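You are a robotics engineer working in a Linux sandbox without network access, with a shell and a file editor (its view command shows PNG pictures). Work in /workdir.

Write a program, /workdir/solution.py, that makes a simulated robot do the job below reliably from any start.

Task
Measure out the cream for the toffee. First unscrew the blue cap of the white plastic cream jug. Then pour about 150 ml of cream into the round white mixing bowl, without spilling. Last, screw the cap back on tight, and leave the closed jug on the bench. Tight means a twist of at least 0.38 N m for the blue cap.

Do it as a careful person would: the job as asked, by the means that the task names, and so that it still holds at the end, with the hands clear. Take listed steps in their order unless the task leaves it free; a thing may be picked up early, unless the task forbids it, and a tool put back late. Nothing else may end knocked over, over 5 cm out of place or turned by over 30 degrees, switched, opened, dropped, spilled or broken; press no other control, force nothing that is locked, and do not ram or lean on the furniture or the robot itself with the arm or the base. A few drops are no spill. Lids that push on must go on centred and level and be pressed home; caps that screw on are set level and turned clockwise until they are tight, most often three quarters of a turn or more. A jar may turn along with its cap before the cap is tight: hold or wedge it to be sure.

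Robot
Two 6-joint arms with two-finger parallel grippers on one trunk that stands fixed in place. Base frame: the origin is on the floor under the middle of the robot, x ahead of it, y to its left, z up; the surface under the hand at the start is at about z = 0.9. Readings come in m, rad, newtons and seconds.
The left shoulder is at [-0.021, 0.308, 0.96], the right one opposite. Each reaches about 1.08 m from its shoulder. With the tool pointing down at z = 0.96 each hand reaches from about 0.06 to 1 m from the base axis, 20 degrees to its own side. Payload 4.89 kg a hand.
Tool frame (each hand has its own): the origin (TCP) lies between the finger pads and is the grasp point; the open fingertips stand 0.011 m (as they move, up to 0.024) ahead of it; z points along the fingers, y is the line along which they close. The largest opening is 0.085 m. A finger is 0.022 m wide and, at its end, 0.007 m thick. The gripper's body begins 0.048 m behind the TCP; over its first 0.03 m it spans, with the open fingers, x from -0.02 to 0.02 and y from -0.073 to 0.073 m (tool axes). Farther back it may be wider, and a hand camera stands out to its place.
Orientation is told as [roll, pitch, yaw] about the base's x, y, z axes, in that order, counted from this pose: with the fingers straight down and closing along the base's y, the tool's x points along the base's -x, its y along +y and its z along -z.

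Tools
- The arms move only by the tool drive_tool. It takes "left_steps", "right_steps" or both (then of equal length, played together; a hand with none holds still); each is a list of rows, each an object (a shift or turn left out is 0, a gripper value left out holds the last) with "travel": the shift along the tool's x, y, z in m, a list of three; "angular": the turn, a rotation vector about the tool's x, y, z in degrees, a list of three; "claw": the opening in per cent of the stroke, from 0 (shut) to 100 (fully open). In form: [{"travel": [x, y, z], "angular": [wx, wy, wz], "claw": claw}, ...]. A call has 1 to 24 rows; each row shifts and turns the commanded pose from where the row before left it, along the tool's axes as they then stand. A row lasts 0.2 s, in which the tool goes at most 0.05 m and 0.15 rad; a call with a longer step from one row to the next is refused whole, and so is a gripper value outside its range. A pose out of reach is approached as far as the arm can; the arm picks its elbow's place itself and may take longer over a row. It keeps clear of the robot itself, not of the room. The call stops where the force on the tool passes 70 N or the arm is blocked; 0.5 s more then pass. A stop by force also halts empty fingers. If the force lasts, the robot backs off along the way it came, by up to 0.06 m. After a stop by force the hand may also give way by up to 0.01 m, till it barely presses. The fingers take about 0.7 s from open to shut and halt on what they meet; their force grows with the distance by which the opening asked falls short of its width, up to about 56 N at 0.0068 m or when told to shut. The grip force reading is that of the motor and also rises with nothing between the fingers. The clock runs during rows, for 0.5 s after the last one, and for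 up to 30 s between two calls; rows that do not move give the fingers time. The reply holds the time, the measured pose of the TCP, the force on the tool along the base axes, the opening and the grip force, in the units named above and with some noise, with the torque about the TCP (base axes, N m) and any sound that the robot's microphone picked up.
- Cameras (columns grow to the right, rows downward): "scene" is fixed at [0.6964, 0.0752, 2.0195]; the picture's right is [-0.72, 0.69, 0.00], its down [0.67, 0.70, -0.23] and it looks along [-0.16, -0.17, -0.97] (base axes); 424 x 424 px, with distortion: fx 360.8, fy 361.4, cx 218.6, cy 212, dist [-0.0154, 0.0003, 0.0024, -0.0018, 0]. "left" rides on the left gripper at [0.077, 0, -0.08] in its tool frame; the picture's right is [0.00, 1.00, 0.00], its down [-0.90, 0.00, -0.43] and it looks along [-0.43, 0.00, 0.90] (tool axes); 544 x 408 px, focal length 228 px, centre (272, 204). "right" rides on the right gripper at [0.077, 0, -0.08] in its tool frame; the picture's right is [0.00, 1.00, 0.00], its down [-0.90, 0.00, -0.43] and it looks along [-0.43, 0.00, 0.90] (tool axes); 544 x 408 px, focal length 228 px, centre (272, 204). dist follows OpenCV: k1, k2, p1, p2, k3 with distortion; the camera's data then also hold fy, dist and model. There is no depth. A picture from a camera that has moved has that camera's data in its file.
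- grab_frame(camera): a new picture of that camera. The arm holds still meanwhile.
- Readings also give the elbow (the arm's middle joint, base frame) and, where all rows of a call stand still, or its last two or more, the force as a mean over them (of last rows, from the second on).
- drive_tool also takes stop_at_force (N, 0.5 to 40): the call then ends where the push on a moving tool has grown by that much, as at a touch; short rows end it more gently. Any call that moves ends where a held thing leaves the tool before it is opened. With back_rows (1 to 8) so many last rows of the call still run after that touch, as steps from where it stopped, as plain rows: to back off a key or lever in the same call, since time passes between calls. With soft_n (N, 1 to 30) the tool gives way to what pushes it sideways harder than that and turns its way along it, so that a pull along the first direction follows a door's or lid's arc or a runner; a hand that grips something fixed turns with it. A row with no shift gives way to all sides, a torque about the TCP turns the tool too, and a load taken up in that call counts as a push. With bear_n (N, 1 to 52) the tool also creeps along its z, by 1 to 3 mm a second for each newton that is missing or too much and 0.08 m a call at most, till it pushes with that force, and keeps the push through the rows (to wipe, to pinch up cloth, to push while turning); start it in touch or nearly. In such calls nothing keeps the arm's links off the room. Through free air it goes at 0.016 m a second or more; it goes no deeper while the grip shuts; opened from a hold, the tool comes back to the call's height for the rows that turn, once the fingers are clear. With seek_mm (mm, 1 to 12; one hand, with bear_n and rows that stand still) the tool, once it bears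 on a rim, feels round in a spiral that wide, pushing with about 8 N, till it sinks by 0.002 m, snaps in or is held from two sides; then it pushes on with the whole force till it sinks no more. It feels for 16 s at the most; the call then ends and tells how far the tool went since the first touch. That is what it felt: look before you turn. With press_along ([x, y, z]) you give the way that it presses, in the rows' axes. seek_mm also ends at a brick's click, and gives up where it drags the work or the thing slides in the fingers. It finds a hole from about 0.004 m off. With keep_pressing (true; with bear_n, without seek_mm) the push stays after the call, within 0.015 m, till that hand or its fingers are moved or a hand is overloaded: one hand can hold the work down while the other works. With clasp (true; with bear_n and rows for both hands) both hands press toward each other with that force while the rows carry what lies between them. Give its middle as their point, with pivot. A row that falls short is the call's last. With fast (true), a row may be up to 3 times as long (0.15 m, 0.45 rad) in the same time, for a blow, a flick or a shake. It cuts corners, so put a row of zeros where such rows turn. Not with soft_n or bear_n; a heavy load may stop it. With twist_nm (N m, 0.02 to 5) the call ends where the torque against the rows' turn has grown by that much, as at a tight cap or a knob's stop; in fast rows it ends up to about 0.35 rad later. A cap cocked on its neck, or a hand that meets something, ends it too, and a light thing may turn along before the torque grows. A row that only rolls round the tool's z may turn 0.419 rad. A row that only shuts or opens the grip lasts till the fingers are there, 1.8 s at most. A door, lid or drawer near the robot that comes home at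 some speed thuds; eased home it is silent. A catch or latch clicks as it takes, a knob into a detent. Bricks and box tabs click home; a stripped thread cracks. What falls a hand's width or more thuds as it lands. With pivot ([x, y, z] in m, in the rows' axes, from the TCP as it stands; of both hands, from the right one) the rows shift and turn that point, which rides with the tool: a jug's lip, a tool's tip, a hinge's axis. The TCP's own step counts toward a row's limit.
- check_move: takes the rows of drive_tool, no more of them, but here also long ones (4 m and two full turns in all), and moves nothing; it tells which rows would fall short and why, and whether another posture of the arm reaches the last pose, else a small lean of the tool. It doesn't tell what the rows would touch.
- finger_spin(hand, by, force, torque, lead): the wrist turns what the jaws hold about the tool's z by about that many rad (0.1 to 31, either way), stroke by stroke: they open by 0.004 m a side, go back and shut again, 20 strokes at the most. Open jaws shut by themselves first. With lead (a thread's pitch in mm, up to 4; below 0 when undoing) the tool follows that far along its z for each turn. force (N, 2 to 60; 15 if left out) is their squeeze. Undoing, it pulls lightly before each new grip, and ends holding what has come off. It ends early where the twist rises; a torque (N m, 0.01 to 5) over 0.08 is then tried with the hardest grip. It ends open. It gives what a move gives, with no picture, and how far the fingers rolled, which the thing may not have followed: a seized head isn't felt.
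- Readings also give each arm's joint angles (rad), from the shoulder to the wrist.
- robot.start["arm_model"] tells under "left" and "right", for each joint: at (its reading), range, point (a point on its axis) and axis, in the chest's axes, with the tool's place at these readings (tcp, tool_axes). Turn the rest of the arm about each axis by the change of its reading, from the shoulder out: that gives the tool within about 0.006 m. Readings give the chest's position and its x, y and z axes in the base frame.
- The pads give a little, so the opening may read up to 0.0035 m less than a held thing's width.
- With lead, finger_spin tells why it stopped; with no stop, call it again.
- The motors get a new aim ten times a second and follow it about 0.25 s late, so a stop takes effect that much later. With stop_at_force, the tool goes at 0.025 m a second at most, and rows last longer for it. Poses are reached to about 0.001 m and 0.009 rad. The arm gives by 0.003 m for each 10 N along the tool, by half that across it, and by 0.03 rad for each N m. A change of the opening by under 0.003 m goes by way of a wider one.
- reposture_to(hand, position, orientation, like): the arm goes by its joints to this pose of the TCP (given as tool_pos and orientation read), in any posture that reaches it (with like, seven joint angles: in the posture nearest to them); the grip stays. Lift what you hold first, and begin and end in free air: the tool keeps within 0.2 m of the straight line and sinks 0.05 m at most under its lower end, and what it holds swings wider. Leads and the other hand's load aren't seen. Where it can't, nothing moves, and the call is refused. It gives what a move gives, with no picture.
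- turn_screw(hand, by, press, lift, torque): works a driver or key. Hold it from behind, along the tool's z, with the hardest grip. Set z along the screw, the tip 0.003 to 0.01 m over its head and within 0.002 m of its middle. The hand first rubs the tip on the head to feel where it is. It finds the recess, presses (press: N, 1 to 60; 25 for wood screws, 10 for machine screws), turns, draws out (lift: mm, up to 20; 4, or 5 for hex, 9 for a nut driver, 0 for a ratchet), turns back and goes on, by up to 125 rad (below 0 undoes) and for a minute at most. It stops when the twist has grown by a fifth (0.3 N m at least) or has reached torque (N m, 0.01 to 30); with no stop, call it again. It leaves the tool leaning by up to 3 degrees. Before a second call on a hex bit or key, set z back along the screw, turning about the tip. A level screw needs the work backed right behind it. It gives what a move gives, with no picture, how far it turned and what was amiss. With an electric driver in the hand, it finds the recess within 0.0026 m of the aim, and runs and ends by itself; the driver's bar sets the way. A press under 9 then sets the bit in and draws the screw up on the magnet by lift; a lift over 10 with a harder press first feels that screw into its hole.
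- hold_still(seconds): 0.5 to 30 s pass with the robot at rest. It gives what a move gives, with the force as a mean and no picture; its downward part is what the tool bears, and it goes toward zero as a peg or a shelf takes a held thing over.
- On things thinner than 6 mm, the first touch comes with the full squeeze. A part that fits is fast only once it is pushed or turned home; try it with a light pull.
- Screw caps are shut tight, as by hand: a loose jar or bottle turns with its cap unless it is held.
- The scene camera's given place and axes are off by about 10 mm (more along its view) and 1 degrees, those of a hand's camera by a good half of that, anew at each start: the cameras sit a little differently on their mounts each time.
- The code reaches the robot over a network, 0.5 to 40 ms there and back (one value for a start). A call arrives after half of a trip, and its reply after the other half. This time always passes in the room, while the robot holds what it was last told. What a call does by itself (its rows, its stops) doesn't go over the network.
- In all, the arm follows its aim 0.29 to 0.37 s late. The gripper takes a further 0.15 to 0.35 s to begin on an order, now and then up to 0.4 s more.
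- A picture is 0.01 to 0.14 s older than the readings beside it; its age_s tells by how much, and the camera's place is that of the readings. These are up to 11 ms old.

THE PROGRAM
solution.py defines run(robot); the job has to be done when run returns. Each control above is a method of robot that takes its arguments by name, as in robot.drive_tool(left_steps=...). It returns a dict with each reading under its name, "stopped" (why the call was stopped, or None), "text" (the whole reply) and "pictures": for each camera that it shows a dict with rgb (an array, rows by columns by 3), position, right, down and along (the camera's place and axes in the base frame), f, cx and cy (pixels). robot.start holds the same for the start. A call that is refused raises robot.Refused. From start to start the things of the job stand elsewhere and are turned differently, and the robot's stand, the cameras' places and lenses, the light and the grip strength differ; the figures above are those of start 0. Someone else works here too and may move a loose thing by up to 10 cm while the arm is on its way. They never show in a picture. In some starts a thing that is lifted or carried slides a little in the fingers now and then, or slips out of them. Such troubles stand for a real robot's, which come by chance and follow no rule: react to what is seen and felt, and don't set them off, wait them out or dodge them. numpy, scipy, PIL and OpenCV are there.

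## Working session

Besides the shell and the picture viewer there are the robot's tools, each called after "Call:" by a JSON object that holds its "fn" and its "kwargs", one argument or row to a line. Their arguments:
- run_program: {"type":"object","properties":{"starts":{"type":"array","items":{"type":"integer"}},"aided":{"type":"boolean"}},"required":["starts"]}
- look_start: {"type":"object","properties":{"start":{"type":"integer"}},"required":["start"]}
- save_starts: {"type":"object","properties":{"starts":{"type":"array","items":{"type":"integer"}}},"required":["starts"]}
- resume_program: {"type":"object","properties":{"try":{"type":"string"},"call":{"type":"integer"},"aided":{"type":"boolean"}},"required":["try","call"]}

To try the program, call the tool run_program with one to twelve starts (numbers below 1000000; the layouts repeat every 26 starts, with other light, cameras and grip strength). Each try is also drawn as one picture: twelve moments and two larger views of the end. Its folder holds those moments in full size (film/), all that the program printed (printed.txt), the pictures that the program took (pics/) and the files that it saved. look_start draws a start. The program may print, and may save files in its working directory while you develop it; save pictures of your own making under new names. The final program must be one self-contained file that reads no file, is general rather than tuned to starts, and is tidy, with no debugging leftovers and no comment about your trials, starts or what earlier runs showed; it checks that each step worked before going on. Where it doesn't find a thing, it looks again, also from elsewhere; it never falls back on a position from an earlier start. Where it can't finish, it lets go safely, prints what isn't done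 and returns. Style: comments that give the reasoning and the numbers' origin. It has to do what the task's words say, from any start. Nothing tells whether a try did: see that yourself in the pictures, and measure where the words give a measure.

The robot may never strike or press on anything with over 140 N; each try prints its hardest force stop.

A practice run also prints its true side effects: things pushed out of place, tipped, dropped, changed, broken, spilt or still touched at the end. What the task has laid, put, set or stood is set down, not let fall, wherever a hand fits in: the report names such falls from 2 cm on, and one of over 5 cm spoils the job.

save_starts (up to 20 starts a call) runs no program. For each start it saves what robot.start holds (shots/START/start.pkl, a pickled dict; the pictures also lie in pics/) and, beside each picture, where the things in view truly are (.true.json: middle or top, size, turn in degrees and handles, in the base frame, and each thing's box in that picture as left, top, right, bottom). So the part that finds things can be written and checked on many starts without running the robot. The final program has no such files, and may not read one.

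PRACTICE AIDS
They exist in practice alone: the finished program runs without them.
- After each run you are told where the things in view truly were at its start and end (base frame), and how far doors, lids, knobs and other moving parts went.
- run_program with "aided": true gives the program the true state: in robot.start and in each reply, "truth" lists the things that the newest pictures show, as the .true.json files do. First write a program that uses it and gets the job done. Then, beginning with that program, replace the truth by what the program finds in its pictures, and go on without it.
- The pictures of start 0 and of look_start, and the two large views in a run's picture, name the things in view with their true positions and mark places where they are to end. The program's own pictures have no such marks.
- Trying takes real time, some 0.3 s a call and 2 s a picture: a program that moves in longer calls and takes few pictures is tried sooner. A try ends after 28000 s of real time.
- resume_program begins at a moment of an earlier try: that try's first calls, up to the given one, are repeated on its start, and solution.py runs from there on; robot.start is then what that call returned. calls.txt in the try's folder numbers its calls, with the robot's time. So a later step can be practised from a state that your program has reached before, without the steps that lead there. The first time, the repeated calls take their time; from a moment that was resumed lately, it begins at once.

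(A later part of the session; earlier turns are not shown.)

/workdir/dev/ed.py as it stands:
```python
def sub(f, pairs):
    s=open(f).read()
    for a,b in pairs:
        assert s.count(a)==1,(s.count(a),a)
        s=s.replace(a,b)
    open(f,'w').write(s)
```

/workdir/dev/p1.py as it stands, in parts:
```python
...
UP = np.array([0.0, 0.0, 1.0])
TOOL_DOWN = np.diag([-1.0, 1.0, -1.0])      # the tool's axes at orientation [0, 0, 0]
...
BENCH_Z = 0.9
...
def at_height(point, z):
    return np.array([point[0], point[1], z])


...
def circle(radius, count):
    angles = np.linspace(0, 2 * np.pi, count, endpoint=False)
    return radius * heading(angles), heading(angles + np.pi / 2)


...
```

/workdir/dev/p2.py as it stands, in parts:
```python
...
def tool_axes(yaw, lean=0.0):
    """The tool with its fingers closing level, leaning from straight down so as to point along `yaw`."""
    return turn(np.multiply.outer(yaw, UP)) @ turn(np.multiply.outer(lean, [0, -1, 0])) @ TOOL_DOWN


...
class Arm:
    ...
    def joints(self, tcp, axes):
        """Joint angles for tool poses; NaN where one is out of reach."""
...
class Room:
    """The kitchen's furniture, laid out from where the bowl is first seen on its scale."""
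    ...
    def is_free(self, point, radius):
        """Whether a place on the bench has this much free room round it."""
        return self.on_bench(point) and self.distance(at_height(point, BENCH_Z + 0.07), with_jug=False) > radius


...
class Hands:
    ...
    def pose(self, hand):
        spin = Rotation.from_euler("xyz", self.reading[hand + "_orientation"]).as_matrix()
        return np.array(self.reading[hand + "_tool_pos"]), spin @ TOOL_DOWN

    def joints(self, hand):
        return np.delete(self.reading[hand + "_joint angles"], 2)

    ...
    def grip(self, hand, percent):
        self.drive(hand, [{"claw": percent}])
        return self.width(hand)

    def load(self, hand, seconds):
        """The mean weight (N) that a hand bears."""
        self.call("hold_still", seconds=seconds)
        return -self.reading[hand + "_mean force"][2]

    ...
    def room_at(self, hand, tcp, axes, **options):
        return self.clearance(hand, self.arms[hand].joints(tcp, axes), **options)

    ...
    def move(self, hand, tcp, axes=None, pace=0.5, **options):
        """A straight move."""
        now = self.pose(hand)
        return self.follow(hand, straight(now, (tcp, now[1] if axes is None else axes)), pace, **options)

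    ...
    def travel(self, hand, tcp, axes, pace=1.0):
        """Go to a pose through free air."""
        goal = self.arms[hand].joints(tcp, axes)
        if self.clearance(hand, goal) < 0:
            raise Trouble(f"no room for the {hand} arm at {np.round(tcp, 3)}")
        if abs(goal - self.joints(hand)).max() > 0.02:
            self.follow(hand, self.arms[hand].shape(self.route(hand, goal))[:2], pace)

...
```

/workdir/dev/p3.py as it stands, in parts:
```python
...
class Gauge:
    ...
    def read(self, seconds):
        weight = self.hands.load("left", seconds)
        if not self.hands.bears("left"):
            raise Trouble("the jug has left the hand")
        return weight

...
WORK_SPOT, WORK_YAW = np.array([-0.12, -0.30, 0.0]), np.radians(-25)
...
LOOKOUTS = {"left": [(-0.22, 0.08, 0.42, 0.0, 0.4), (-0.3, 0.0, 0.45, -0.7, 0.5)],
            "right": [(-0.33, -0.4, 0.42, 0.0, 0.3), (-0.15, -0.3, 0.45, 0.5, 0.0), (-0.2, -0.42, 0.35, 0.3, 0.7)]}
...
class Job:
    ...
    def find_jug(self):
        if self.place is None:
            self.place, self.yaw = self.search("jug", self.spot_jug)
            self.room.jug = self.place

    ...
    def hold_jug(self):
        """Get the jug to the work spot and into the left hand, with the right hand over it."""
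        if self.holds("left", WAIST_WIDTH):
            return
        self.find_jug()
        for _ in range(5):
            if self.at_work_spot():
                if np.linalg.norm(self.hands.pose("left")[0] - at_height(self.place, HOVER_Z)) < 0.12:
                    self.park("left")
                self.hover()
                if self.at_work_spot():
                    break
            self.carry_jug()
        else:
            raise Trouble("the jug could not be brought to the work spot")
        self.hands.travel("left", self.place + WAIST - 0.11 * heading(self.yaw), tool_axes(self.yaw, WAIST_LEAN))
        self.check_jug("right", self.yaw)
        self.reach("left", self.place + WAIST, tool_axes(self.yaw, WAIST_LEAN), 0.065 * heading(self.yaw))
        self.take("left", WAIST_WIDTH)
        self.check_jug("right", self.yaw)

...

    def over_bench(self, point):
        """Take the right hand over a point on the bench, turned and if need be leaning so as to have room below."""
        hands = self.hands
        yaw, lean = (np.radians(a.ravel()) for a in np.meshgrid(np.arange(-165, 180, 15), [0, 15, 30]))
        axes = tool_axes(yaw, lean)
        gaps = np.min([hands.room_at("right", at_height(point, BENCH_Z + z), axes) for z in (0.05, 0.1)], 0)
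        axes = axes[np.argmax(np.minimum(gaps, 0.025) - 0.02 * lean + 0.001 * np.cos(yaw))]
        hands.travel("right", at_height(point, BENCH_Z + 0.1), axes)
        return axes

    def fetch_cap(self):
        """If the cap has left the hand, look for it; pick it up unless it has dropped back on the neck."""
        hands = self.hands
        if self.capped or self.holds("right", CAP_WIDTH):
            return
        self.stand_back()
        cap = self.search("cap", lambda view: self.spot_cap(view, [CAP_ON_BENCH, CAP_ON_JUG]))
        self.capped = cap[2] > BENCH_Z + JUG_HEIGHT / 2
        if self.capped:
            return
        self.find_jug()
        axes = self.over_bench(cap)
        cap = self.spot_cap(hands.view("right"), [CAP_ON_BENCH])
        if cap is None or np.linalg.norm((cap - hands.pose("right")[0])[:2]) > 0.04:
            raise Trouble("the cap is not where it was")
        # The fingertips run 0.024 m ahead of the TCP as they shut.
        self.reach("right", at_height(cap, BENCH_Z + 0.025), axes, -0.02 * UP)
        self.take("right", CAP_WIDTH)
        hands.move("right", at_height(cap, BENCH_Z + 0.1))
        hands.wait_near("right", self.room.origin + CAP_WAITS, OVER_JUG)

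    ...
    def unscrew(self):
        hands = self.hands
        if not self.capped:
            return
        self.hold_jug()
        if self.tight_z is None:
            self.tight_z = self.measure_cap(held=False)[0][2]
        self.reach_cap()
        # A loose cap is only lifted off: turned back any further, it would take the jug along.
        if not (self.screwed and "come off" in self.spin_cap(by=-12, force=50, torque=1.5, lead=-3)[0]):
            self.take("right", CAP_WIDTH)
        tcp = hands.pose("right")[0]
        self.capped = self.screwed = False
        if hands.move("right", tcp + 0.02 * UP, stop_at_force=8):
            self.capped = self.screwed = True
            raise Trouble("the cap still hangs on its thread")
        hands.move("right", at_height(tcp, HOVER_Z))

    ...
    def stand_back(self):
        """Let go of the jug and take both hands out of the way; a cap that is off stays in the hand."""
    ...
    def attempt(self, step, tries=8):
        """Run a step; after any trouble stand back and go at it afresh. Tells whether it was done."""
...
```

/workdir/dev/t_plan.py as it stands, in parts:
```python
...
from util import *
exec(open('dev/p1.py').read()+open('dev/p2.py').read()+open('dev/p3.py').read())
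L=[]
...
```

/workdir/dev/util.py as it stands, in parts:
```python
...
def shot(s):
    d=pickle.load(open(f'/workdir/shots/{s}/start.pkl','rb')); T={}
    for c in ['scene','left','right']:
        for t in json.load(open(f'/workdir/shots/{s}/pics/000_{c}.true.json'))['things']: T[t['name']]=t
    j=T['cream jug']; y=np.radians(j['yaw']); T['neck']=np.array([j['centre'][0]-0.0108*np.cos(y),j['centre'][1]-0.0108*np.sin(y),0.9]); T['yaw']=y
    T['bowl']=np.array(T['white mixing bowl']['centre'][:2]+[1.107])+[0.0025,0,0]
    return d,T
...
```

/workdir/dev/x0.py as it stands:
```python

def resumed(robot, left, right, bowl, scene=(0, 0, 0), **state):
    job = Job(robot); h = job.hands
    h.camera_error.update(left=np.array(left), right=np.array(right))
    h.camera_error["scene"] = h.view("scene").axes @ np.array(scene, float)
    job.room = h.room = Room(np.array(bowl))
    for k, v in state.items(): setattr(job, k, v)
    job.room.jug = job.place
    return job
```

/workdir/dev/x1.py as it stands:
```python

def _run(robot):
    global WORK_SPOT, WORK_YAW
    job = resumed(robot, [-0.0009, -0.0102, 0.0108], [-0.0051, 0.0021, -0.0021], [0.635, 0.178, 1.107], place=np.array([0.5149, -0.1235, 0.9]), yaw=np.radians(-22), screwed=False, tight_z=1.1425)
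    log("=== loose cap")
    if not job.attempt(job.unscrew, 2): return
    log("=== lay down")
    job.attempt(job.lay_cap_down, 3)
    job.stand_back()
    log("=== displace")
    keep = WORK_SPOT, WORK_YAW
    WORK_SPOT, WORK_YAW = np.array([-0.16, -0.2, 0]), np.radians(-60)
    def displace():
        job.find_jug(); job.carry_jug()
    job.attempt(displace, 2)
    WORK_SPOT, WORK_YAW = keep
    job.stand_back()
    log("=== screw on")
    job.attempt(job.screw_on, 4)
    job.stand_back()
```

```bash
cd /workdir; python3 - <<'E'
import sys; sys.path.insert(0,'dev')
from ed import sub
sub('dev/p3.py',[('''if hands.move("right", tcp + 0.02 * UP, stop_at_force=8):''','''if hands.move("right", tcp + 0.02 * UP, pace=0.03, stop_at_force=20):''')])
E
cat dev/p1.py dev/p2.py dev/p3.py dev/dbg.py dev/x0.py dev/x1.py > solution.py
```

```text
(no output)
```

Call:
{"fn": "resume_program", "kwargs": {
  "try": "020_start23",
  "call": 71,
  "aided": true
}}

```text
start 23: the program ran to its end; ended at 398 s after 42 calls; force stops 0; side effects: none; picture: runs/022_start23/film.png
truly, at the start (base frame, m): cream jug middle [0.566, -0.24, 1.024], turned 163.0 degrees; white mixing bowl middle [0.642, 0.172, 1.042], turned 180.0 degrees; blue cap middle [0.576, -0.243, 1.144], turned 163.0 degrees; pin magnet middle [0.762, 0.102, 1.316], turned 0.0 degrees; bench scale tare key middle [0.5, 0.101, 0.939], slid to -0.0 (shut 0.0, open 0.002); bench scale power key middle [0.5, 0.241, 0.939], slid to -0.0 (shut 0.0, open 0.002); round cake tin middle [0.435, -0.612, 1.183], turned -140.0 degrees
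truly, at the end (base frame, m): cream jug middle [0.523, -0.113, 1.024], turned -27.0 degrees; white mixing bowl middle [0.642, 0.174, 1.042], turned -180.0 degrees; pin magnet middle [0.762, 0.102, 1.316], turned 0.0 degrees; hob power key middle [0.487, 0.387, 0.964], slid to -0.0 (shut 0.0, open 0.002); butter piece middle [0.619, 0.451, 1.059], turned -168.0 degrees; bench scale power key middle [0.5, 0.242, 0.939], slid to -0.0 (shut 0.0, open 0.002); hob plus key middle [0.487, 0.435, 0.964], slid to -0.0 (shut 0.0, open 0.002); butter piece middle [0.68, 0.445, 1.063], turned -162.0 degrees; hob minus key middle [0.487, 0.473, 0.964], slid to -0.0 (shut 0.0, open 0.002); bench scale tare key middle [0.5, 0.102, 0.939], slid to -0.0 (shut 0.0, open 0.002); butter piece middle [0.61, 0.538, 1.066], turned -180.0 degrees; round cake tin middle [0.435, -0.612, 1.183], turned -140.0 degrees; bench scale middle [0.603, 0.174, 0.939], turned -90.0 degrees; butter piece middle [0.672, 0.503, 1.058], turned -166.0 degrees
truly, parts that move: bench scale tare key slides from 0 (shut) to 2 (open) mm: -0 at the start, -0 to -0 on the way, -0 at the end; bench scale power key slides from 0 (shut) to 2 (open) mm: -0 at the start, -0 to -0 on the way, -0 at the end; hob power key slides from 0 (shut) to 2 (open) mm: -0 at the start, -0 to -0 on the way, -0 at the end; hob plus key slides from 0 (shut) to 2 (open) mm: -0 at the start, -0 to -0 on the way, -0 at the end; hob minus key slides from 0 (shut) to 2 (open) mm: -0 at the start, -0 to -0 on the way, -0 at the end
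[0]     true cream jug [0.525, -0.129, 1.024] -23.000 0
[0]     true blue cap [0.515, -0.124, 1.147] 167.000 0
[0] === loose cap
[220] === lay down
[234]   STOP drive_tool stopped in row 9 (right hand): the force on the tool changed by as much as was asked; the commanded pose now l 
[254] === displace
[254]     true cream jug [0.525, -0.129, 1.024] -22.000 0
[254] spot_jug [ 0.501  -0.1145  0.9   ] -0.332 0.645 [0.3769 0.3852 0.3928 0.3952 0.6454]
[254] plan left 0.548 0.103 [  0.   0. -41.]
[287]     true cream jug [0.525, -0.129, 1.024] -22.000 0
[287]     true blue cap [0.581, 0.003, 0.907] -93.000 0
[287] check_jug [ 0.501  -0.1145  0.9   ] [ 0.514  -0.1235  0.9   ] -20.000 0.665 was [ 0.501  -0.1145  0.9   ] -19.000
[297]   STOP drive_tool stopped in row 2 (left hand): the force on the tool changed by as much as was asked; the commanded pose now li 
[307] === screw on
[307]     true cream jug [0.523, -0.113, 1.024] -27.000 0
[307] spot_cap [(array([0.5694, 0.0125, 0.907 ]), np.float64(0.015)), (array([ 0.5828, -0.0095,  1.144 ]), np.float64(0.313))]
[307]     true cream jug [0.523, -0.113, 1.024] -27.000 0
[307] spot_jug [ 0.498 -0.097  0.9  ] -0.419 0.619 [0.3751 0.3814 0.3843 0.3954 0.6193]
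screw_on: no room for the right arm at [0.569 0.012 1.   ]
[307]     true cream jug [0.523, -0.113, 1.024] -27.000 0
[307] spot_cap [(array([0.5694, 0.0124, 0.907 ]), np.float64(0.015)), (array([ 0.5771, -0.0116,  1.144 ]), np.float64(0.307))]
[307]     true cream jug [0.523, -0.113, 1.024] -27.000 0
[307] spot_jug [ 0.498 -0.097  0.9  ] -0.419 0.624 [0.3743 0.378  0.3841 0.4007 0.6242]
screw_on: no room for the right arm at [0.569 0.012 1.   ]
[307]     true cream jug [0.523, -0.113, 1.024] -27.000 0
[307] spot_cap [(array([0.5694, 0.0124, 0.907 ]), np.float64(0.014)), (array([ 0.5809, -0.0113,  1.144 ]), np.float64(0.311))]
[307]     true cream jug [0.523, -0.113, 1.024] -27.000 0
[307] spot_jug [ 0.498 -0.097  0.9  ] -0.419 0.624 [0.3724 0.3782 0.3794 0.3967 0.6244]
screw_on: no room for the right arm at [0.569 0.012 1.   ]
[307]     true cream jug [0.523, -0.113, 1.024] -27.000 0
[307] spot_cap [(array([0.5694, 0.0125, 0.907 ]), np.float64(0.015)), (array([ 0.5799, -0.0116,  1.144 ]), np.float64(0.31))]
[307]     true cream jug [0.523, -0.113, 1.024] -27.000 0
[307] spot_jug [ 0.498 -0.097  0.9  ] -0.419 0.623 [0.3756 0.3794 0.3845 0.3993 0.6228]
screw_on: no room for the right arm at [0.569 0.012 1.   ]
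[307] END real 471.550 cpu 257.947
```

```bash
cd /workdir; cut -c1-720 runs/022*/trace.txt | sed -n 3,8p | sed "s/('l', [^)]*)//" | cut -c1-260;  cut -c1-720 runs/022*/trace.txt | sed "s/('r', [^)]*)//" | tail -16 | cut -c1-330
```

```text
212.5 drive_tool {'right_steps': 2}  ('r', [0.5145, -0.1242, 1.1512], [-0.009, 0.002, 1.141], [0.5, -1.0, 0.1], [0.02, -0.01, 0.0], 0.0853)  []
214.7 drive_tool {'right_steps': 1}  ('r', [0.5149, -0.1243, 1.1515], [-0.01, 0.002, 1.139], [1.69, -0.66, 0.17], [0.0, 0.03, -0.03], 0.0423)  []
218.9 drive_tool {'right_steps': 18, 'stop_at_force': 20}  ('r', [0.5143, -0.1233, 1.1713], [-0.01, 0.002, 1.141], [0.5, 0.7, -0.6], [-0.03, 0.02, -0.03], 0.0423)  []
220.3 drive_tool {'right_steps': 4}  ('r', [0.5131, -0.1251, 1.2298], [-0.002, -0.002, 1.142], [-0.3, -0.4, -0.7], [-0.02, 0.01, 0.0], 0.0423)  []
225.0 drive_tool {'right_steps': 14}  ('r', [0.546, -0.0569, 1.4499], [-0.437, 0.067, 2.403], [0.2, -0.7, 1.0], [0.0, -0.02, 0.01], 0.0423)  []
228.6 drive_tool {'right_steps': 14}  ('r', [0.5846, 0.0001, 0.9967], [0.0, -0.523, 2.881], [-0.6, 0.0, -0.4], [-0.01, -0.01, -0.03], 0.0419)  []
250.6 drive_tool {'left_steps': 11} ('l', [0.5138, -0.1255, 1.2613], [0.007, -1.223, -0.393], [0.2, -0.6, 0.1], [-0.01, -0.01, 0.03], 0.0847)   []
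254.0 drive_tool {'left_steps': 13} ('l', [0.4144, 0.2574, 1.3219], [-0.002, -0.405, -0.002], [-0.8, -0.1, 0.2], [0.0, -0.03, -0.03], 0.0847)   []
287.0 drive_tool {'left_steps': 12} ('l', [0.5043, -0.1114, 1.224], [0.0, 0.006, -0.326], [0.1, 0.0, 0.5], [-0.01, -0.04, -0.02], 0.0847)   []
288.5 drive_tool {'left_steps': 3} ('l', [0.5135, -0.1236, 1.1936], [-0.002, 0.003, -0.347], [-0.7, -0.2, -0.8], [0.04, 0.0, -0.02], 0.0847)   []
290.9 drive_tool {'left_steps': 4, 'stop_at_force': 3} ('l', [0.5132, -0.1236, 1.1507], [0.005, -0.004, -0.354], [-0.1, 0.0, 0.1], [-0.01, -0.01, 0.01], 0.0847)   []
291.8 drive_tool {'left_steps': 2} ('l', [0.5142, -0.124, 1.1488], [-0.004, -0.002, -0.346], [0.5, 1.0, -0.6], [-0.02, 0.02, -0.01], 0.0847)   []
293.6 drive_tool {'left_steps': 1} ('l', [0.5137, -0.1239, 1.1488], [-0.004, 0.0, -0.346], [-0.35, -0.56, 1.15], [0.05, 0.05, -0.01], 0.0292)   []
295.0 drive_tool {'left_steps': 4} ('l', [0.5136, -0.1232, 1.1687], [-0.003, 0.002, -0.345], [-0.4, 0.8, -9.2], [0.03, -0.01, -0.02], 0.0292)   []
296.6 drive_tool {'left_steps': 10, 'stop_at_force': 4} ('l', [0.5124, -0.1078, 1.171], [-0.005, -0.002, -0.409], [-0.2, 0.3, -0.3], [-0.04, 0.03, -0.01], 0.0292)  stopped in row 2 (left hand): the force on the tool changed by as much as was asked; the commanded pose now lies on the row's line, as far along as the tool got []
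297.6 hold_still {'seconds': 0.5} ('l', [0.5123, -0.108, 1.1697], [-0.005, 0.0, -0.409], [0.09, 0.08, 0.77], [0.01, 0.03, 0.0], 0.0)   []
298.6 hold_still {'seconds': 0.5} ('l', [0.5124, -0.108, 1.1698], [-0.005, 0.0, -0.409], [-0.23, 0.16, 0.03], [0.0, -0.01, 0.01], 0.0)   []
299.6 hold_still {'seconds': 0.5} ('l', [0.5124, -0.108, 1.1698], [-0.005, 0.0, -0.409], [-0.32, -0.01, -0.17], [-0.03, -0.05, 0.0], 0.0)   []
300.6 hold_still {'seconds': 0.5} ('l', [0.5124, -0.108, 1.1697], [-0.005, 0.0, -0.409], [0.11, -0.09, -0.17], [0.02, 0.04, 0.0], 0.0)   []
302.4 drive_tool {'left_steps': 1} ('l', [0.5127, -0.1078, 1.1693], [-0.004, 0.002, -0.405], [0.17, 0.15, 0.4], [-0.01, -0.01, -0.04], 0.0854)   []
304.2 drive_tool {'left_steps': 6} ('l', [0.5131, -0.1072, 1.2484], [-0.004, 0.0, -0.405], [-0.4, -0.1, 0.3], [0.02, 0.0, 0.02], 0.0854)   []
307.3 drive_tool {'left_steps': 12} ('l', [0.4158, 0.2597, 1.3186], [0.004, -0.4, -0.003], [0.3, -0.1, 0.7], [-0.01, -0.02, -0.02], 0.0854)   []
```

View /workdir/runs/022_start23/film.png

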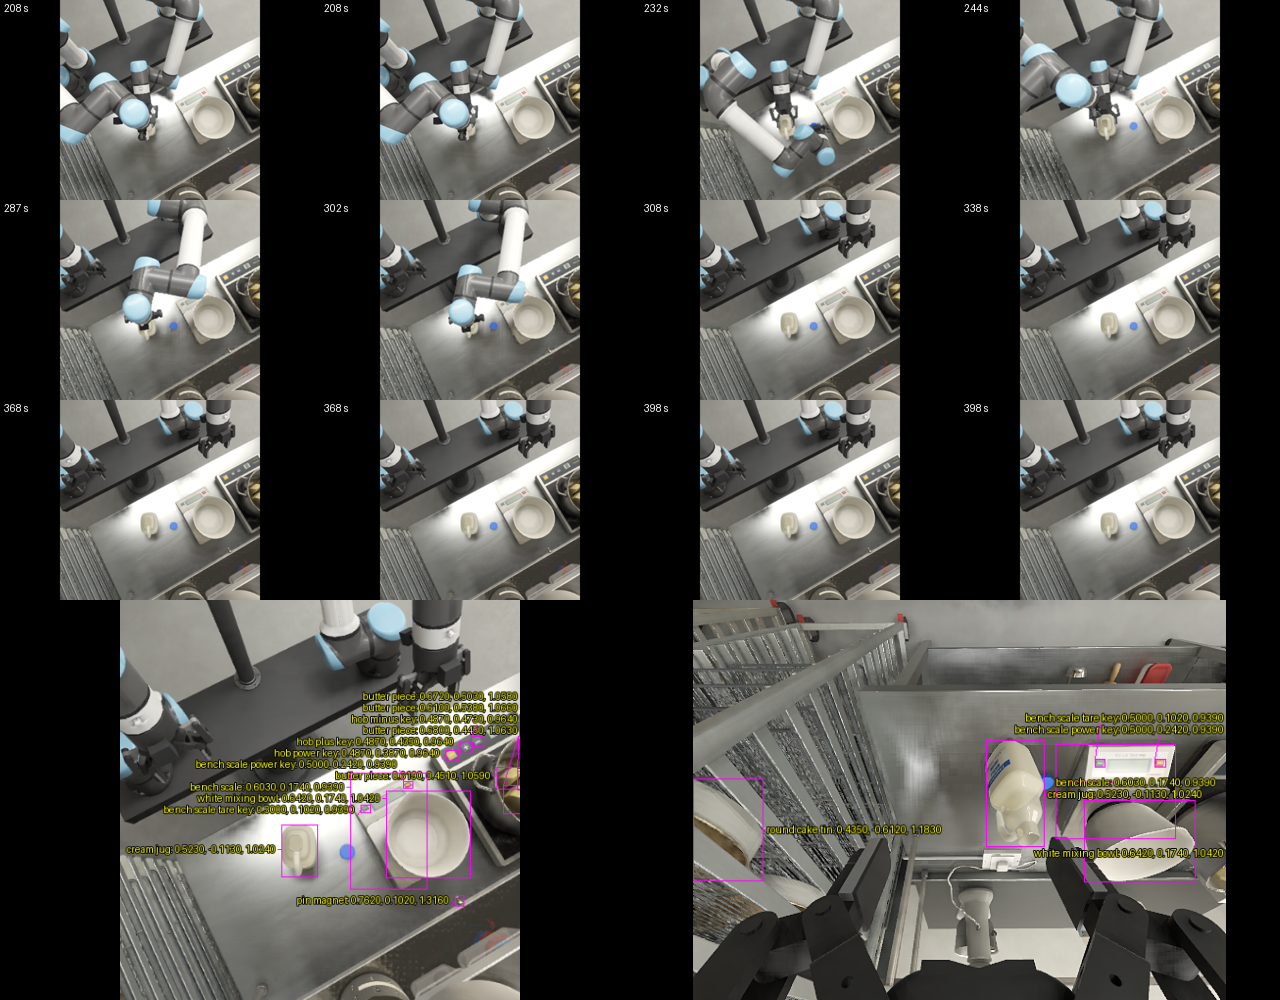

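```bash
cd /workdir; tail -5 runs/019*/printed.txt | cut -c1-250; grep -n "weigh 15" runs/01[4589]*/printed.txt | cut -c1-200; ls runs/019*; ls runs/019*/pics | tail -12; ls runs/019*/film; cat dev/summ.py; python3 -c "
import json;d=json.load(open('shots/23/pics/000_scene.true.json'));print(json.dumps(d)[:1800])"
```

```text
[415]     true blue cap [0.559, -0.02, 1.144] -122.000 0
[415] measure_cap [ 0.5575 -0.0194  1.1409] [0. 0. 0.] 0.019
[415] TIGHT 4.590 0.000
Poured 160 ml of cream, by weight.
[427] END real 1468.185 cpu 63.813
runs/015_start23/printed.txt:86:[232] weigh 15 147.746 est 148.983 3.537 surplus [-207.732 -190.488] lag 9.338 10.399
runs/018_start1014/printed.txt:74:[220] weigh 15 159.277 est 156.373 3.331 surplus [-192.6525 -170.6439] lag 9.684 10.333
runs/019_start1025/printed.txt:71:[216] weigh 15 134.314 est 137.686 3.813 surplus [-218.267  -204.6328] lag 6.043 10.308
runs/019_start1025/printed.txt:81:[260] weigh 15 160.791 est 159.834 3.663 surplus [-212.5601 -199.1855] lag 6.479 10.307
calls.txt
film
film.png
pics
printed.txt
solution.py
trace.txt
164_right.json
164_right.png
168_right.json
168_right.png
169_right.json
169_right.png
176_right.json
176_right.png
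185_right.json
185_right.png
186_right.json
186_right.png
00_0s.png
01_7s.png
02_28s.png
03_57s.png
04_100s.png
05_129s.png
06_154s.png
07_183s.png
08_228s.png
09_291s.png
10_346s.png
11_427s.png
import json,pickle,numpy as np
from PIL import Image,ImageDraw
ims=[]
for s in range(26):
    T={}
    for c in ['scene','left','right']:
        for t in json.load(open(f'shots/{s}/pics/000_{c}.true.json'))['things']: T[t['name']]=t
    d=pickle.load(open(f'shots/{s}/start.pkl','rb'))
    print('---',s,d['left_tool_pos'],d['right_tool_pos'],d['pictures']['scene']['position'],d['pictures']['scene']['rgb'].shape,d['pictures']['scene']['f'],d['pictures']['left']['f'],d['chest position'])
    for n,t in T.items():
        if 'key' in n and 'tare' not in n: continue
        print('   ',n,t['centre'],t.get('size'),t.get('yaw'),t.get('foot_top_z'))
    im=Image.fromarray(d['pictures']['scene']['rgb']); ImageDraw.Draw(im).text((3,3),str(s),fill='red'); ims.append(im)
for k in range(3):
    W=Image.new('RGB',(424*3,424*3))
    for i,im in enumerate(ims[k*9:k*9+9]): W.paste(im,(424*(i%3),424*(i//3)))
    W.save(f'dev/sc{k}.png')
{"time_s": 0.0, "things": [{"name": "cream jug", "centre": [0.566, -0.24, 1.024], "size": [0.132, 0.088, 0.248], "yaw": 163.0, "tilt": 0, "foot_top_z": [0.9, 1.148], "box": [131, 280, 175, 338]}, {"name": "white mixing bowl", "centre": [0.642, 0.172, 1.042], "size": [0.198, 0.193, 0.129], "yaw": 180.0, "tilt": 0, "foot_top_z": [0.978, 1.107], "box": [281, 202, 370, 294]}, {"name": "blue cap", "centre": [0.576, -0.243, 1.144], "size": [0.043, 0.043, 0.014], "yaw": 163.0, "tilt": 0, "foot_top_z": [1.137, 1.151], "box": [131, 304, 153, 326]}, {"name": "pin magnet", "centre": [0.762, 0.102, 1.316], "size": [0.012, 0.012, 0.016], "yaw": 0.0, "tilt": 90, "foot_top_z":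 [1.31, 1.322], "box": [355, 313, 364, 324]}, {"name": "bench scale tare key", "centre": [0.5, 0.101, 0.939], "handles": [[0.499, 0.101, 0.939]], "moves": "slides", "axis": [0.47, 0.0, -0.88], "now": -0.0, "shut_open": [0.0, 0.002], "box": [255, 217, 264, 225]}, {"name": "bench scale power key", "centre": [0.5, 0.241, 0.939], "handles": [[0.499, 0.241, 0.939]], "moves": "slides", "axis": [0.47, 0.0, -0.88], "now": -0.0, "shut_open": [0.0, 0.002], "box": [300, 192, 310, 200]}, {"name": "round cake tin", "centre": [0.435, -0.612, 1.183], "size": [0.194, 0.194, 0.043], "yaw": -140.0, "tilt": 0, "foot_top_z": [1.162, 1.205]}]}
```

```bash
cd /workdir; ls runs/019*/pics/*.png | tr '\n' ' '; python3 - <<'E'
import cv2,numpy as np,glob
a=cv2.imread('runs/019_start1025/film.png'); print(a.shape)
b=a[600:1000,:]
L=sorted(glob.glob('runs/019_start1025/pics/*_left.png'))
c=cv2.imread(L[2]); print(L,c.shape)
c=cv2.resize(c,(1280,960),interpolation=cv2.INTER_CUBIC)
cv2.imwrite('dev/m.png',np.vstack([b,c]))
E
```

```text
runs/019_start1025/pics/000_left.png runs/019_start1025/pics/000_right.png runs/019_start1025/pics/000_scene.png runs/019_start1025/pics/001_left.png runs/019_start1025/pics/002_right.png runs/019_start1025/pics/003_scene.png runs/019_start1025/pics/005_left.png runs/019_start1025/pics/006_scene.png runs/019_start1025/pics/007_scene.png runs/019_start1025/pics/011_left.png runs/019_start1025/pics/033_right.png runs/019_start1025/pics/037_right.png runs/019_start1025/pics/042_right.png runs/019_start1025/pics/043_right.png runs/019_start1025/pics/052_scene.png runs/019_start1025/pics/058_scene.png runs/019_start1025/pics/139_right.png runs/019_start1025/pics/141_right.png runs/019_start1025/pics/146_right.png runs/019_start1025/pics/147_right.png runs/019_start1025/pics/158_scene.png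 runs/019_start1025/pics/161_right.png runs/019_start1025/pics/164_right.png runs/019_start1025/pics/168_right.png runs/019_start1025/pics/169_right.png runs/019_start1025/pics/176_right.png runs/019_start1025/pics/185_right.png runs/019_start1025/pics/186_right.png (1000, 1280, 3)
['runs/019_start1025/pics/000_left.png', 'runs/019_start1025/pics/001_left.png', 'runs/019_start1025/pics/005_left.png', 'runs/019_start1025/pics/011_left.png'] (408, 544, 3)
```

View /workdir/dev/m.png

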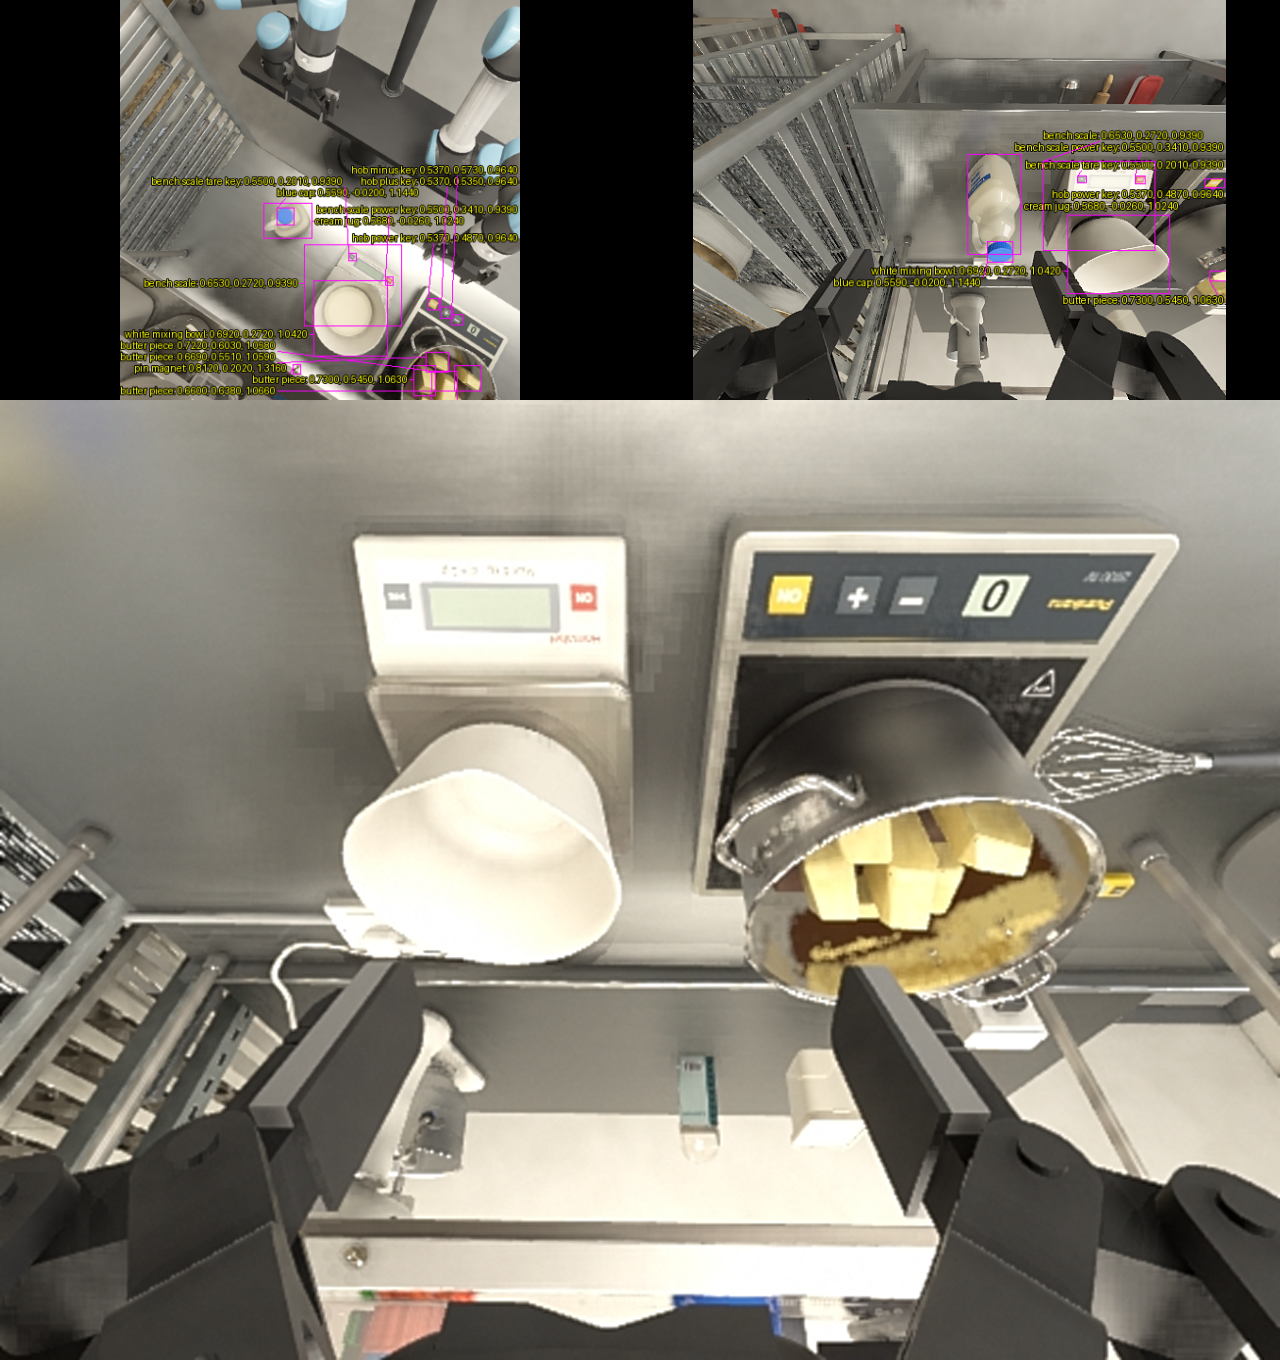

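```bash
cd /workdir; grep -E "set_down|weigh 15" runs/01[34589]*/printed.txt | cut -c1-170
python3 - <<'E'
import sys; sys.path.insert(0,'dev')
from ed import sub
sub('dev/p3.py',[
('''    def over_bench(self, point):
        """Take the right hand over a point on the bench, turned and if need be leaning so as to have room below."""
        hands = self.hands
        yaw, lean = (np.radians(a.ravel()) for a in np.meshgrid(np.arange(-165, 180, 15), [0, 15, 30]))
        axes = tool_axes(yaw, lean)
        gaps = np.min([hands.room_at("right", at_height(point, BENCH_Z + z), axes) for z in (0.05, 0.1)], 0)
        axes = axes[np.argmax(np.minimum(gaps, 0.025) - 0.02 * lean + 0.001 * np.cos(yaw))]
        hands.travel("right", at_height(point, BENCH_Z + 0.1), axes)
        return axes
''','''    def over_bench(self, *points):
        """Take the right hand over the roomiest of these points on the bench, leaning only if it has to."""
        hands = self.hands
        yaw, lean = (np.radians(a.ravel()) for a in np.meshgrid(np.arange(-165, 180, 15), [0, 15, 30, 45]))
        axes = tool_axes(yaw, lean)
        gaps = np.min([[hands.room_at("right", at_height(point, BENCH_Z + z), axes) for point in points]
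                       for z in (0.05, 0.1)], 0)
        i, j = np.unravel_index(np.argmax(np.minimum(gaps, 0.025) - 0.02 * lean + 0.001 * np.cos(yaw)), gaps.shape)
        hands.travel("right", at_height(points[i], BENCH_Z + 0.1), axes[j])
        return axes[j]
'''),
('''        self.find_jug()
        spots = self.room.origin + WORK_SPOT + circle(0.14, 12)[0]
        self.over_bench(spots[self.hands.room_at("right", spots + 0.1 * UP, TOOL_DOWN).argmax()])
''','''        self.stand_back()
        self.find_jug()
        spots = self.room.origin + WORK_SPOT + circle(0.16, 12)[0]
        self.over_bench(*[spot for spot in spots if self.room.is_free(spot, 0.06)])
''')])
E
cat > dev/t9.py <<'E'
import sys; sys.path.insert(0,'/workdir/dev')
from util import *
exec(open('dev/p1.py').read()+open('dev/p2.py').read()+open('dev/p3.py').read())
def log(*a): pass
class Rb:
    class Refused(Exception): pass
for s in (23,1,11):
    d,T=shot(s); r=Rb(); r.start=dict(d); J=Job(r); H=J.hands
    J.room=H.room=Room(T['bowl']); J.room.jug=J.room.origin+WORK_SPOT
    *o,y,l=LOOKOUTS['left'][0]
    H.reading['left_joint angles']=np.insert(H.arms['left'].joints(J.room.origin+o,tool_axes(y,l)),2,0)
    yaw, lean = (np.radians(a.ravel()) for a in np.meshgrid(np.arange(-165, 180, 15), [0, 15, 30, 45])); axes=tool_axes(yaw,lean)
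    print(s,T['bowl'])
    for x in np.arange(0.25,-0.31,-0.04):
        row=''
        for y in np.arange(-0.1,-0.63,-0.03):
            p=J.room.origin+[x,y,0]
            g=np.min([H.room_at('right',at_height(p,BENCH_Z+z),axes) for z in (0.05,0.1)],0)
            j=np.argmax(np.minimum(g,0.025)-0.02*lean)
            row+=f"{np.degrees(lean[j]):3.0f}" if g[j]>0 else '  .'
        print(f"{x:5.2f}",row)
E
python3 dev/t9.py
```

```text
runs/014_start7/printed.txt:[32] set_down 10.372 [ 0.2423 -0.533   0.    ]
runs/014_start7/printed.txt:[273] set_down 8.877 [-3.4425 -0.1721  0.    ]
runs/015_start23/printed.txt:[61] set_down 10.348 [-0.3605 -0.2163  0.    ]
runs/015_start23/printed.txt:[232] weigh 15 147.746 est 148.983 3.537 surplus [-207.732 -190.488] lag 9.338 10.399
runs/015_start23/printed.txt:[243] set_down 8.848 [-2.8332  0.9444  0.    ]
runs/018_start1014/printed.txt:[29] set_down 10.367 [0.4318 0.1439 0.    ]
runs/018_start1014/printed.txt:[56] set_down 10.315 [ 0.0723 -0.2893  0.    ]
runs/018_start1014/printed.txt:[220] weigh 15 159.277 est 156.373 3.331 surplus [-192.6525 -170.6439] lag 9.684 10.333
runs/018_start1014/printed.txt:[231] set_down 8.820 [-2.1654  1.0827  0.    ]
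runs/019_start1025/printed.txt:[32] set_down 10.190 [-0.1464 -0.1464  0.    ]
runs/019_start1025/printed.txt:[216] weigh 15 134.314 est 137.686 3.813 surplus [-218.267  -204.6328] lag 6.043 10.308
runs/019_start1025/printed.txt:[260] weigh 15 160.791 est 159.834 3.663 surplus [-212.5601 -199.1855] lag 6.479 10.307
runs/019_start1025/printed.txt:[271] set_down 8.677 [-2.0634  2.476   0.    ]
23 [0.6445 0.172  1.107 ]
 0.25   .  .  .  .  .  .  .  .  .  .  .  .  .  .  .  .  .  .
 0.21   . 15 30 30 15 30 30 30 30 30 30 30 30  .  .  .  .  .
 0.17  15 30 30 30 30 45 30 30 30 30 30 30 30 30  .  .  .  .
 0.13  15 30 30 30 30 30 30 30 30 15 15 15 30 45 45  .  .  .
 0.09  30 30 30 30 30 15 15 30 15 30 30 15 15 30 30  .  .  .
 0.05   .  . 30  0  0 15 15 15  0  0  0 15 15 30 30 30 45  .
 0.01   .  . 15 15 15 15 30 30 30 15  0 15 15 30 30 45 45 45
-0.03   .  . 15 30 30 45  . 45 45 30 15  0 15 30 30 45 45 45
-0.07   .  .  .  .  .  .  .  .  .  .  .  0 15 30 30 45 45 45
-0.11   .  .  .  .  .  .  .  .  .  .  .  . 15 30 30 30 45 45
-0.15   .  .  0 30  .  .  .  .  .  .  .  . 15 30 45 45 45  .
-0.19   0  0  0 30 45 45  .  . 45 45 45  0 15 30 30 45 45  .
-0.23   0  0  0 15 30 45 45 45 45 30 15 15 15 30 30 30 45  .
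-0.27   0  0  0  0  0  0 15 15 15  0  0 15 15 15 15 15 45  .
-0.31   0  0  0  0  0  0  0  0  0  0  0 15 15 15  0 15 30 45
1 [0.6445 0.072  1.107 ]
 0.25   .  .  .  .  .  .  .  .  .  .  .  .  .  .  .  .  .  .
 0.21  15 15 15 30 15 15 30 30 30 30 30 30 30  .  .  .  .  .
 0.17  15 30 30 30 30 30 30 30 30 30 30 30 30 30  .  .  .  .
 0.13  15 30 30 30 30 30 30 30 30 30 15 15 15 30 45  .  .  .
 0.09  30 30 30 30 30 15 30 30 15 15 30 30 15 30  .  .  .  .
 0.05   . 30 30  0  0 15 15 15 15  0  0  0 15 15 15 30  .  .
 0.01   .  . 30 15 15 30 30 30 30 15  0  0 15 15 30 30 45 45
-0.03   .  . 15 30 30 45  .  . 45 30 15  0 15 15 30 45 45 45
-0.07   .  .  .  .  .  .  .  .  .  .  .  0 15 15 30 45 45 45
-0.11   .  .  0  .  .  .  .  .  .  .  . 15  0 15 30 30 30 45
-0.15   0  0 15 30  .  .  .  .  .  . 30 45 30 15 30 30 30 45
-0.19  15  0  0 30 45 45  .  .  . 45 45 15 15 15 30 30 45 45
-0.23   0  0  0 15 30 45 45 45 30 30 15  0 15 15 15 15 30 45
-0.27   0  0  0  0  0  0 15 15 15  0  0  0  0  0  0 15 30 45
-0.31   0  0  0  0  0  0  0  0  0  0  0  0  0  0  0 15 30 45
11 [0.6945 0.272  1.107 ]
 0.25   .  .  .  .  .  .  .  .  .  .  .  .  .  .  .  .  .  .
 0.21  45 45 30 30 30 30 30 30 30 30 30  .  .  .  .  .  .  .
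 0.17   . 45 30 30 15 15 15 15 30 15 30 45 45 45  .  .  .  .
 0.13   . 30 30 30 15 15 15 15 30 30 30 45 45 45  .  .  .  .
 0.09   . 30 30 30 15 15 15 15 30 30 30 30 45 45  .  .  .  .
 0.05   .  . 30  0  0 15 15 15 30 30 45 45 45  .  .  .  .  .
 0.01   .  . 15 15 15 15 15 15 15 30 30 45 45  .  .  .  .  .
-0.03   .  . 15 30  .  .  .  .  .  .  . 45 45  .  .  .  .  .
-0.07   .  .  .  .  .  .  .  .  .  .  .  .  .  .  .  .  .  .
-0.11   .  .  .  .  .  .  .  .  .  .  .  .  . 45  .  .  .  .
-0.15   . 15 15 30  .  .  .  .  .  .  .  . 30 45 45  .  .  .
-0.19   0 30  0 30 45 45  .  . 45  .  . 30 45 45 45 45  .  .
-0.23   0  0  0 15 30 45 45 45 45 30 15 30 30 30 45 45 45  .
-0.27   0  0  0  0  0  0 15 15 15  0 15 15 30 30 30 45 30  .
-0.31   0  0  0  0  0  0  0  0  0  0 15 15 30 15 15 30 30  .
```

```bash
cd /workdir; python3 - <<'E'
import sys; sys.path.insert(0,'dev')
from ed import sub
sub('dev/p3.py',[("15), [0, 15, 30, 45]))","15), [0, 15, 30]))")])
E
cat > dev/x1.py <<'E'

def _run(robot):
    job = resumed(robot, [-0.0009, -0.0102, 0.0108], [-0.0051, 0.0021, -0.0021], [0.635, 0.178, 1.107], place=np.array([0.5149, -0.1235, 0.9]), yaw=np.radians(-22), screwed=False, tight_z=1.1425)
    log("=== loose cap")
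    if not job.attempt(job.unscrew, 2): return
    log("=== lay down")
    job.stand_back()
    job.over_bench(job.room.origin + [0.0, -0.31, 0])
    job.hands.move("right", job.hands.pose("right")[0] - 0.1 * UP, pace=0.1, stop_at_force=4)
    job.hands.grip("right", 100)
    log("=== screw on")
    job.attempt(job.screw_on, 2)
    job.attempt(job.lay_cap_down, 2)
    job.stand_back()
E
cat dev/p1.py dev/p2.py dev/p3.py dev/dbg.py dev/x0.py dev/x1.py > solution.py
```

```text
(no output)
```

Call:
{"fn": "resume_program", "kwargs": {
  "try": "020_start23",
  "call": 71,
  "aided": true
}}

```text
start 23: the program crashed; ended at 231 s after 11 calls; force stops 0; side effects: cream jug/cap is still touched; picture: runs/023_start23/film.png
truly, at the start (base frame, m): cream jug middle [0.566, -0.24, 1.024], turned 163.0 degrees; white mixing bowl middle [0.642, 0.172, 1.042], turned 180.0 degrees; blue cap middle [0.576, -0.243, 1.144], turned 163.0 degrees; pin magnet middle [0.762, 0.102, 1.316], turned 0.0 degrees; bench scale tare key middle [0.5, 0.101, 0.939], slid to -0.0 (shut 0.0, open 0.002); bench scale power key middle [0.5, 0.241, 0.939], slid to -0.0 (shut 0.0, open 0.002); round cake tin middle [0.435, -0.612, 1.183], turned -140.0 degrees
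truly, at the end (base frame, m): cream jug middle [0.525, -0.129, 1.024], turned -22.0 degrees; white mixing bowl middle [0.642, 0.172, 1.042], turned 180.0 degrees; blue cap middle [0.307, -0.22, 1.314], turned 101.0 degrees; pin magnet middle [0.762, 0.102, 1.316], turned 0.0 degrees; hob power key middle [0.487, 0.387, 0.964], slid to -0.0 (shut 0.0, open 0.002); butter piece middle [0.619, 0.451, 1.059], turned -168.0 degrees; bench scale power key middle [0.5, 0.241, 0.939], slid to -0.0 (shut 0.0, open 0.002); hob plus key middle [0.487, 0.435, 0.964], slid to -0.0 (shut 0.0, open 0.002); butter piece middle [0.68, 0.445, 1.063], turned -162.0 degrees; bench scale tare key middle [0.5, 0.101, 0.939], slid to -0.0 (shut 0.0, open 0.002); hob minus key middle [0.487, 0.473, 0.964], slid to -0.0 (shut 0.0, open 0.002); butter piece middle [0.61, 0.538, 1.066], turned -180.0 degrees; round cake tin middle [0.435, -0.612, 1.183], turned -140.0 degrees; bench scale middle [0.603, 0.172, 0.939], turned -90.0 degrees; butter piece middle [0.672, 0.503, 1.058], turned -166.0 degrees
truly, parts that move: bench scale tare key slides from 0 (shut) to 2 (open) mm: -0 at the start, -0 to -0 on the way, -0 at the end; bench scale power key slides from 0 (shut) to 2 (open) mm: -0 at the start, -0 to -0 on the way, -0 at the end; hob power key slides from 0 (shut) to 2 (open) mm: -0 at the start, -0 to -0 on the way, -0 at the end; hob plus key slides from 0 (shut) to 2 (open) mm: -0 at the start, -0 to -0 on the way, -0 at the end; hob minus key slides from 0 (shut) to 2 (open) mm: -0 at the start, -0 to -0 on the way, -0 at the end
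[0]     true cream jug [0.525, -0.129, 1.024] -23.000 0
[0]     true blue cap [0.515, -0.124, 1.147] 167.000 0
[0] === loose cap
[220] === lay down
Traceback (most recent call last):
  File "solution.py", line 1247, in run
    _run(robot)
    ~~~~^^^^^^^
  File "solution.py", line 1267, in _run
    job.over_bench(job.room.origin + [0.0, -0.31, 0])
    ~~~~~~~~~~~~~~^^^^^^^^^^^^^^^^^^^^^^^^^^^^^^^^^^^
  File "solution.py", line 1065, in over_bench
    hands.travel("right", at_height(points[i], BENCH_Z + 0.1), axes[j])
    ~~~~~~~~~~~~^^^^^^^^^^^^^^^^^^^^^^^^^^^^^^^^^^^^^^^^^^^^^^^^^^^^^^^
  File "solution.py", line 567, in travel
    self.follow(hand, self.arms[hand].shape(self.route(hand, goal))[:2], pace)
                                            ~~~~~~~~~~^^^^^^^^^^^^
  File "solution.py", line 558, in route
    raise Trouble(f"no free way for the {hand} arm")
<run_path>.Trouble: no free way for the right arm
```

```bash
cd /workdir; cat dev/t_plan.py
```

```text
"""Kinematic dry run with true places: checks the planners."""
import sys; sys.path.insert(0,'/workdir/dev')
from util import *
exec(open('dev/p1.py').read()+open('dev/p2.py').read()+open('dev/p3.py').read())
L=[]
def log(*a): L.append(a)
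class Rb:
    class Refused(Exception): pass
def mk(s,place=None,yaw=None):
    d,T=shot(s); r=Rb(); r.start=dict(d); J=Job(r); H=J.hands; H.mins=[]; H.rows=0
    def follow(hand,path,pace=1.0,**o):
        q=H.arms[hand].joints(*path)
        g=H.clearance(hand,q,with_jug=False); H.mins.append((round(float(g[3:].min()),3),hand[0],sys._getframe(1).f_code.co_name,sys._getframe(2).f_code.co_name,sys._getframe(2).f_lineno))
        assert not np.isnan(q).any()
        if abs(np.diff(q,axis=0)).max()>1: H.mins.append((-9,'jump'))
        touch=sys._getframe(2).f_code.co_name=='set_down' and 'stop_at_force' in o
        i=24 if touch else -1
        H.reading[hand+'_tool_pos']=path[0][i]; H.reading[hand+'_orientation']=Rotation.from_matrix(path[1][i]@TOOL_DOWN).as_euler('xyz'); H.reading[hand+'_joint angles']=np.insert(q[i],2,0)
        return touch
    H.follow=follow; H.bears=lambda h:True; H.grip=lambda h,p:0; H.load=lambda h,t:10; H.reading['left_wrist_torque']=H.reading['right_wrist_torque']=[0,0,0]
    J.holds=lambda h,w:sys._getframe(1).f_code.co_name=="take"
    J.check_jug=lambda *a:None
    J.room=H.room=Room(T['bowl'])
    J.place=T['neck'] if place is None else J.room.origin+place; J.yaw=wrap(T['yaw']) if yaw is None else yaw; J.room.jug=J.place
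    return J,H
if __name__=='__main__':
  rnd=np.random.default_rng(int(sys.argv[2]) if len(sys.argv)>2 else 0)
  for s in range(26):
    L.clear(); t0=time.time()
    if sys.argv[1]=='true': J,H=mk(s)
    elif sys.argv[1]=='rand': J,H=mk(s,np.array([rnd.uniform(-.26,.19),rnd.uniform(-.54,-.17),0]),rnd.uniform(-3.14,3.14))
    else: J,H=mk(s,np.array([rnd.uniform(-.26,.12),rnd.uniform(-.42,-.17),0]),rnd.uniform(-3.14,3.14)); J.capped=False
    p0=(J.place-J.room.origin)[:2].round(2),round(np.degrees(J.yaw))
    try:
        J.park('left'); J.hold_jug(); H.wait_near("right", J.room.origin + CAP_WAITS, OVER_JUG); L.append(("w",H.pose("right")[0]-J.room.origin)); J.hover(); J.stand_back()
        if sys.argv[1]=='true':
            for a in (("right", 0), ("right", 1), ("right", 2), ("left", 1), ("left", 0)): J.park(*a)
        res='ok'
    except Trouble as t: res='TROUBLE '+str(t)
    print(s,*p0,res,[(l[1][0],round(l[2],1),l[4].round().astype(int).tolist()) for l in L if l[0]=='plan'].__repr__().replace('np.float64',''),sorted(H.mins)[:2],[l[1].round(2) for l in L if l[0]=='w'],'%.1fs'%(time.time()-t0),flush=True)
```

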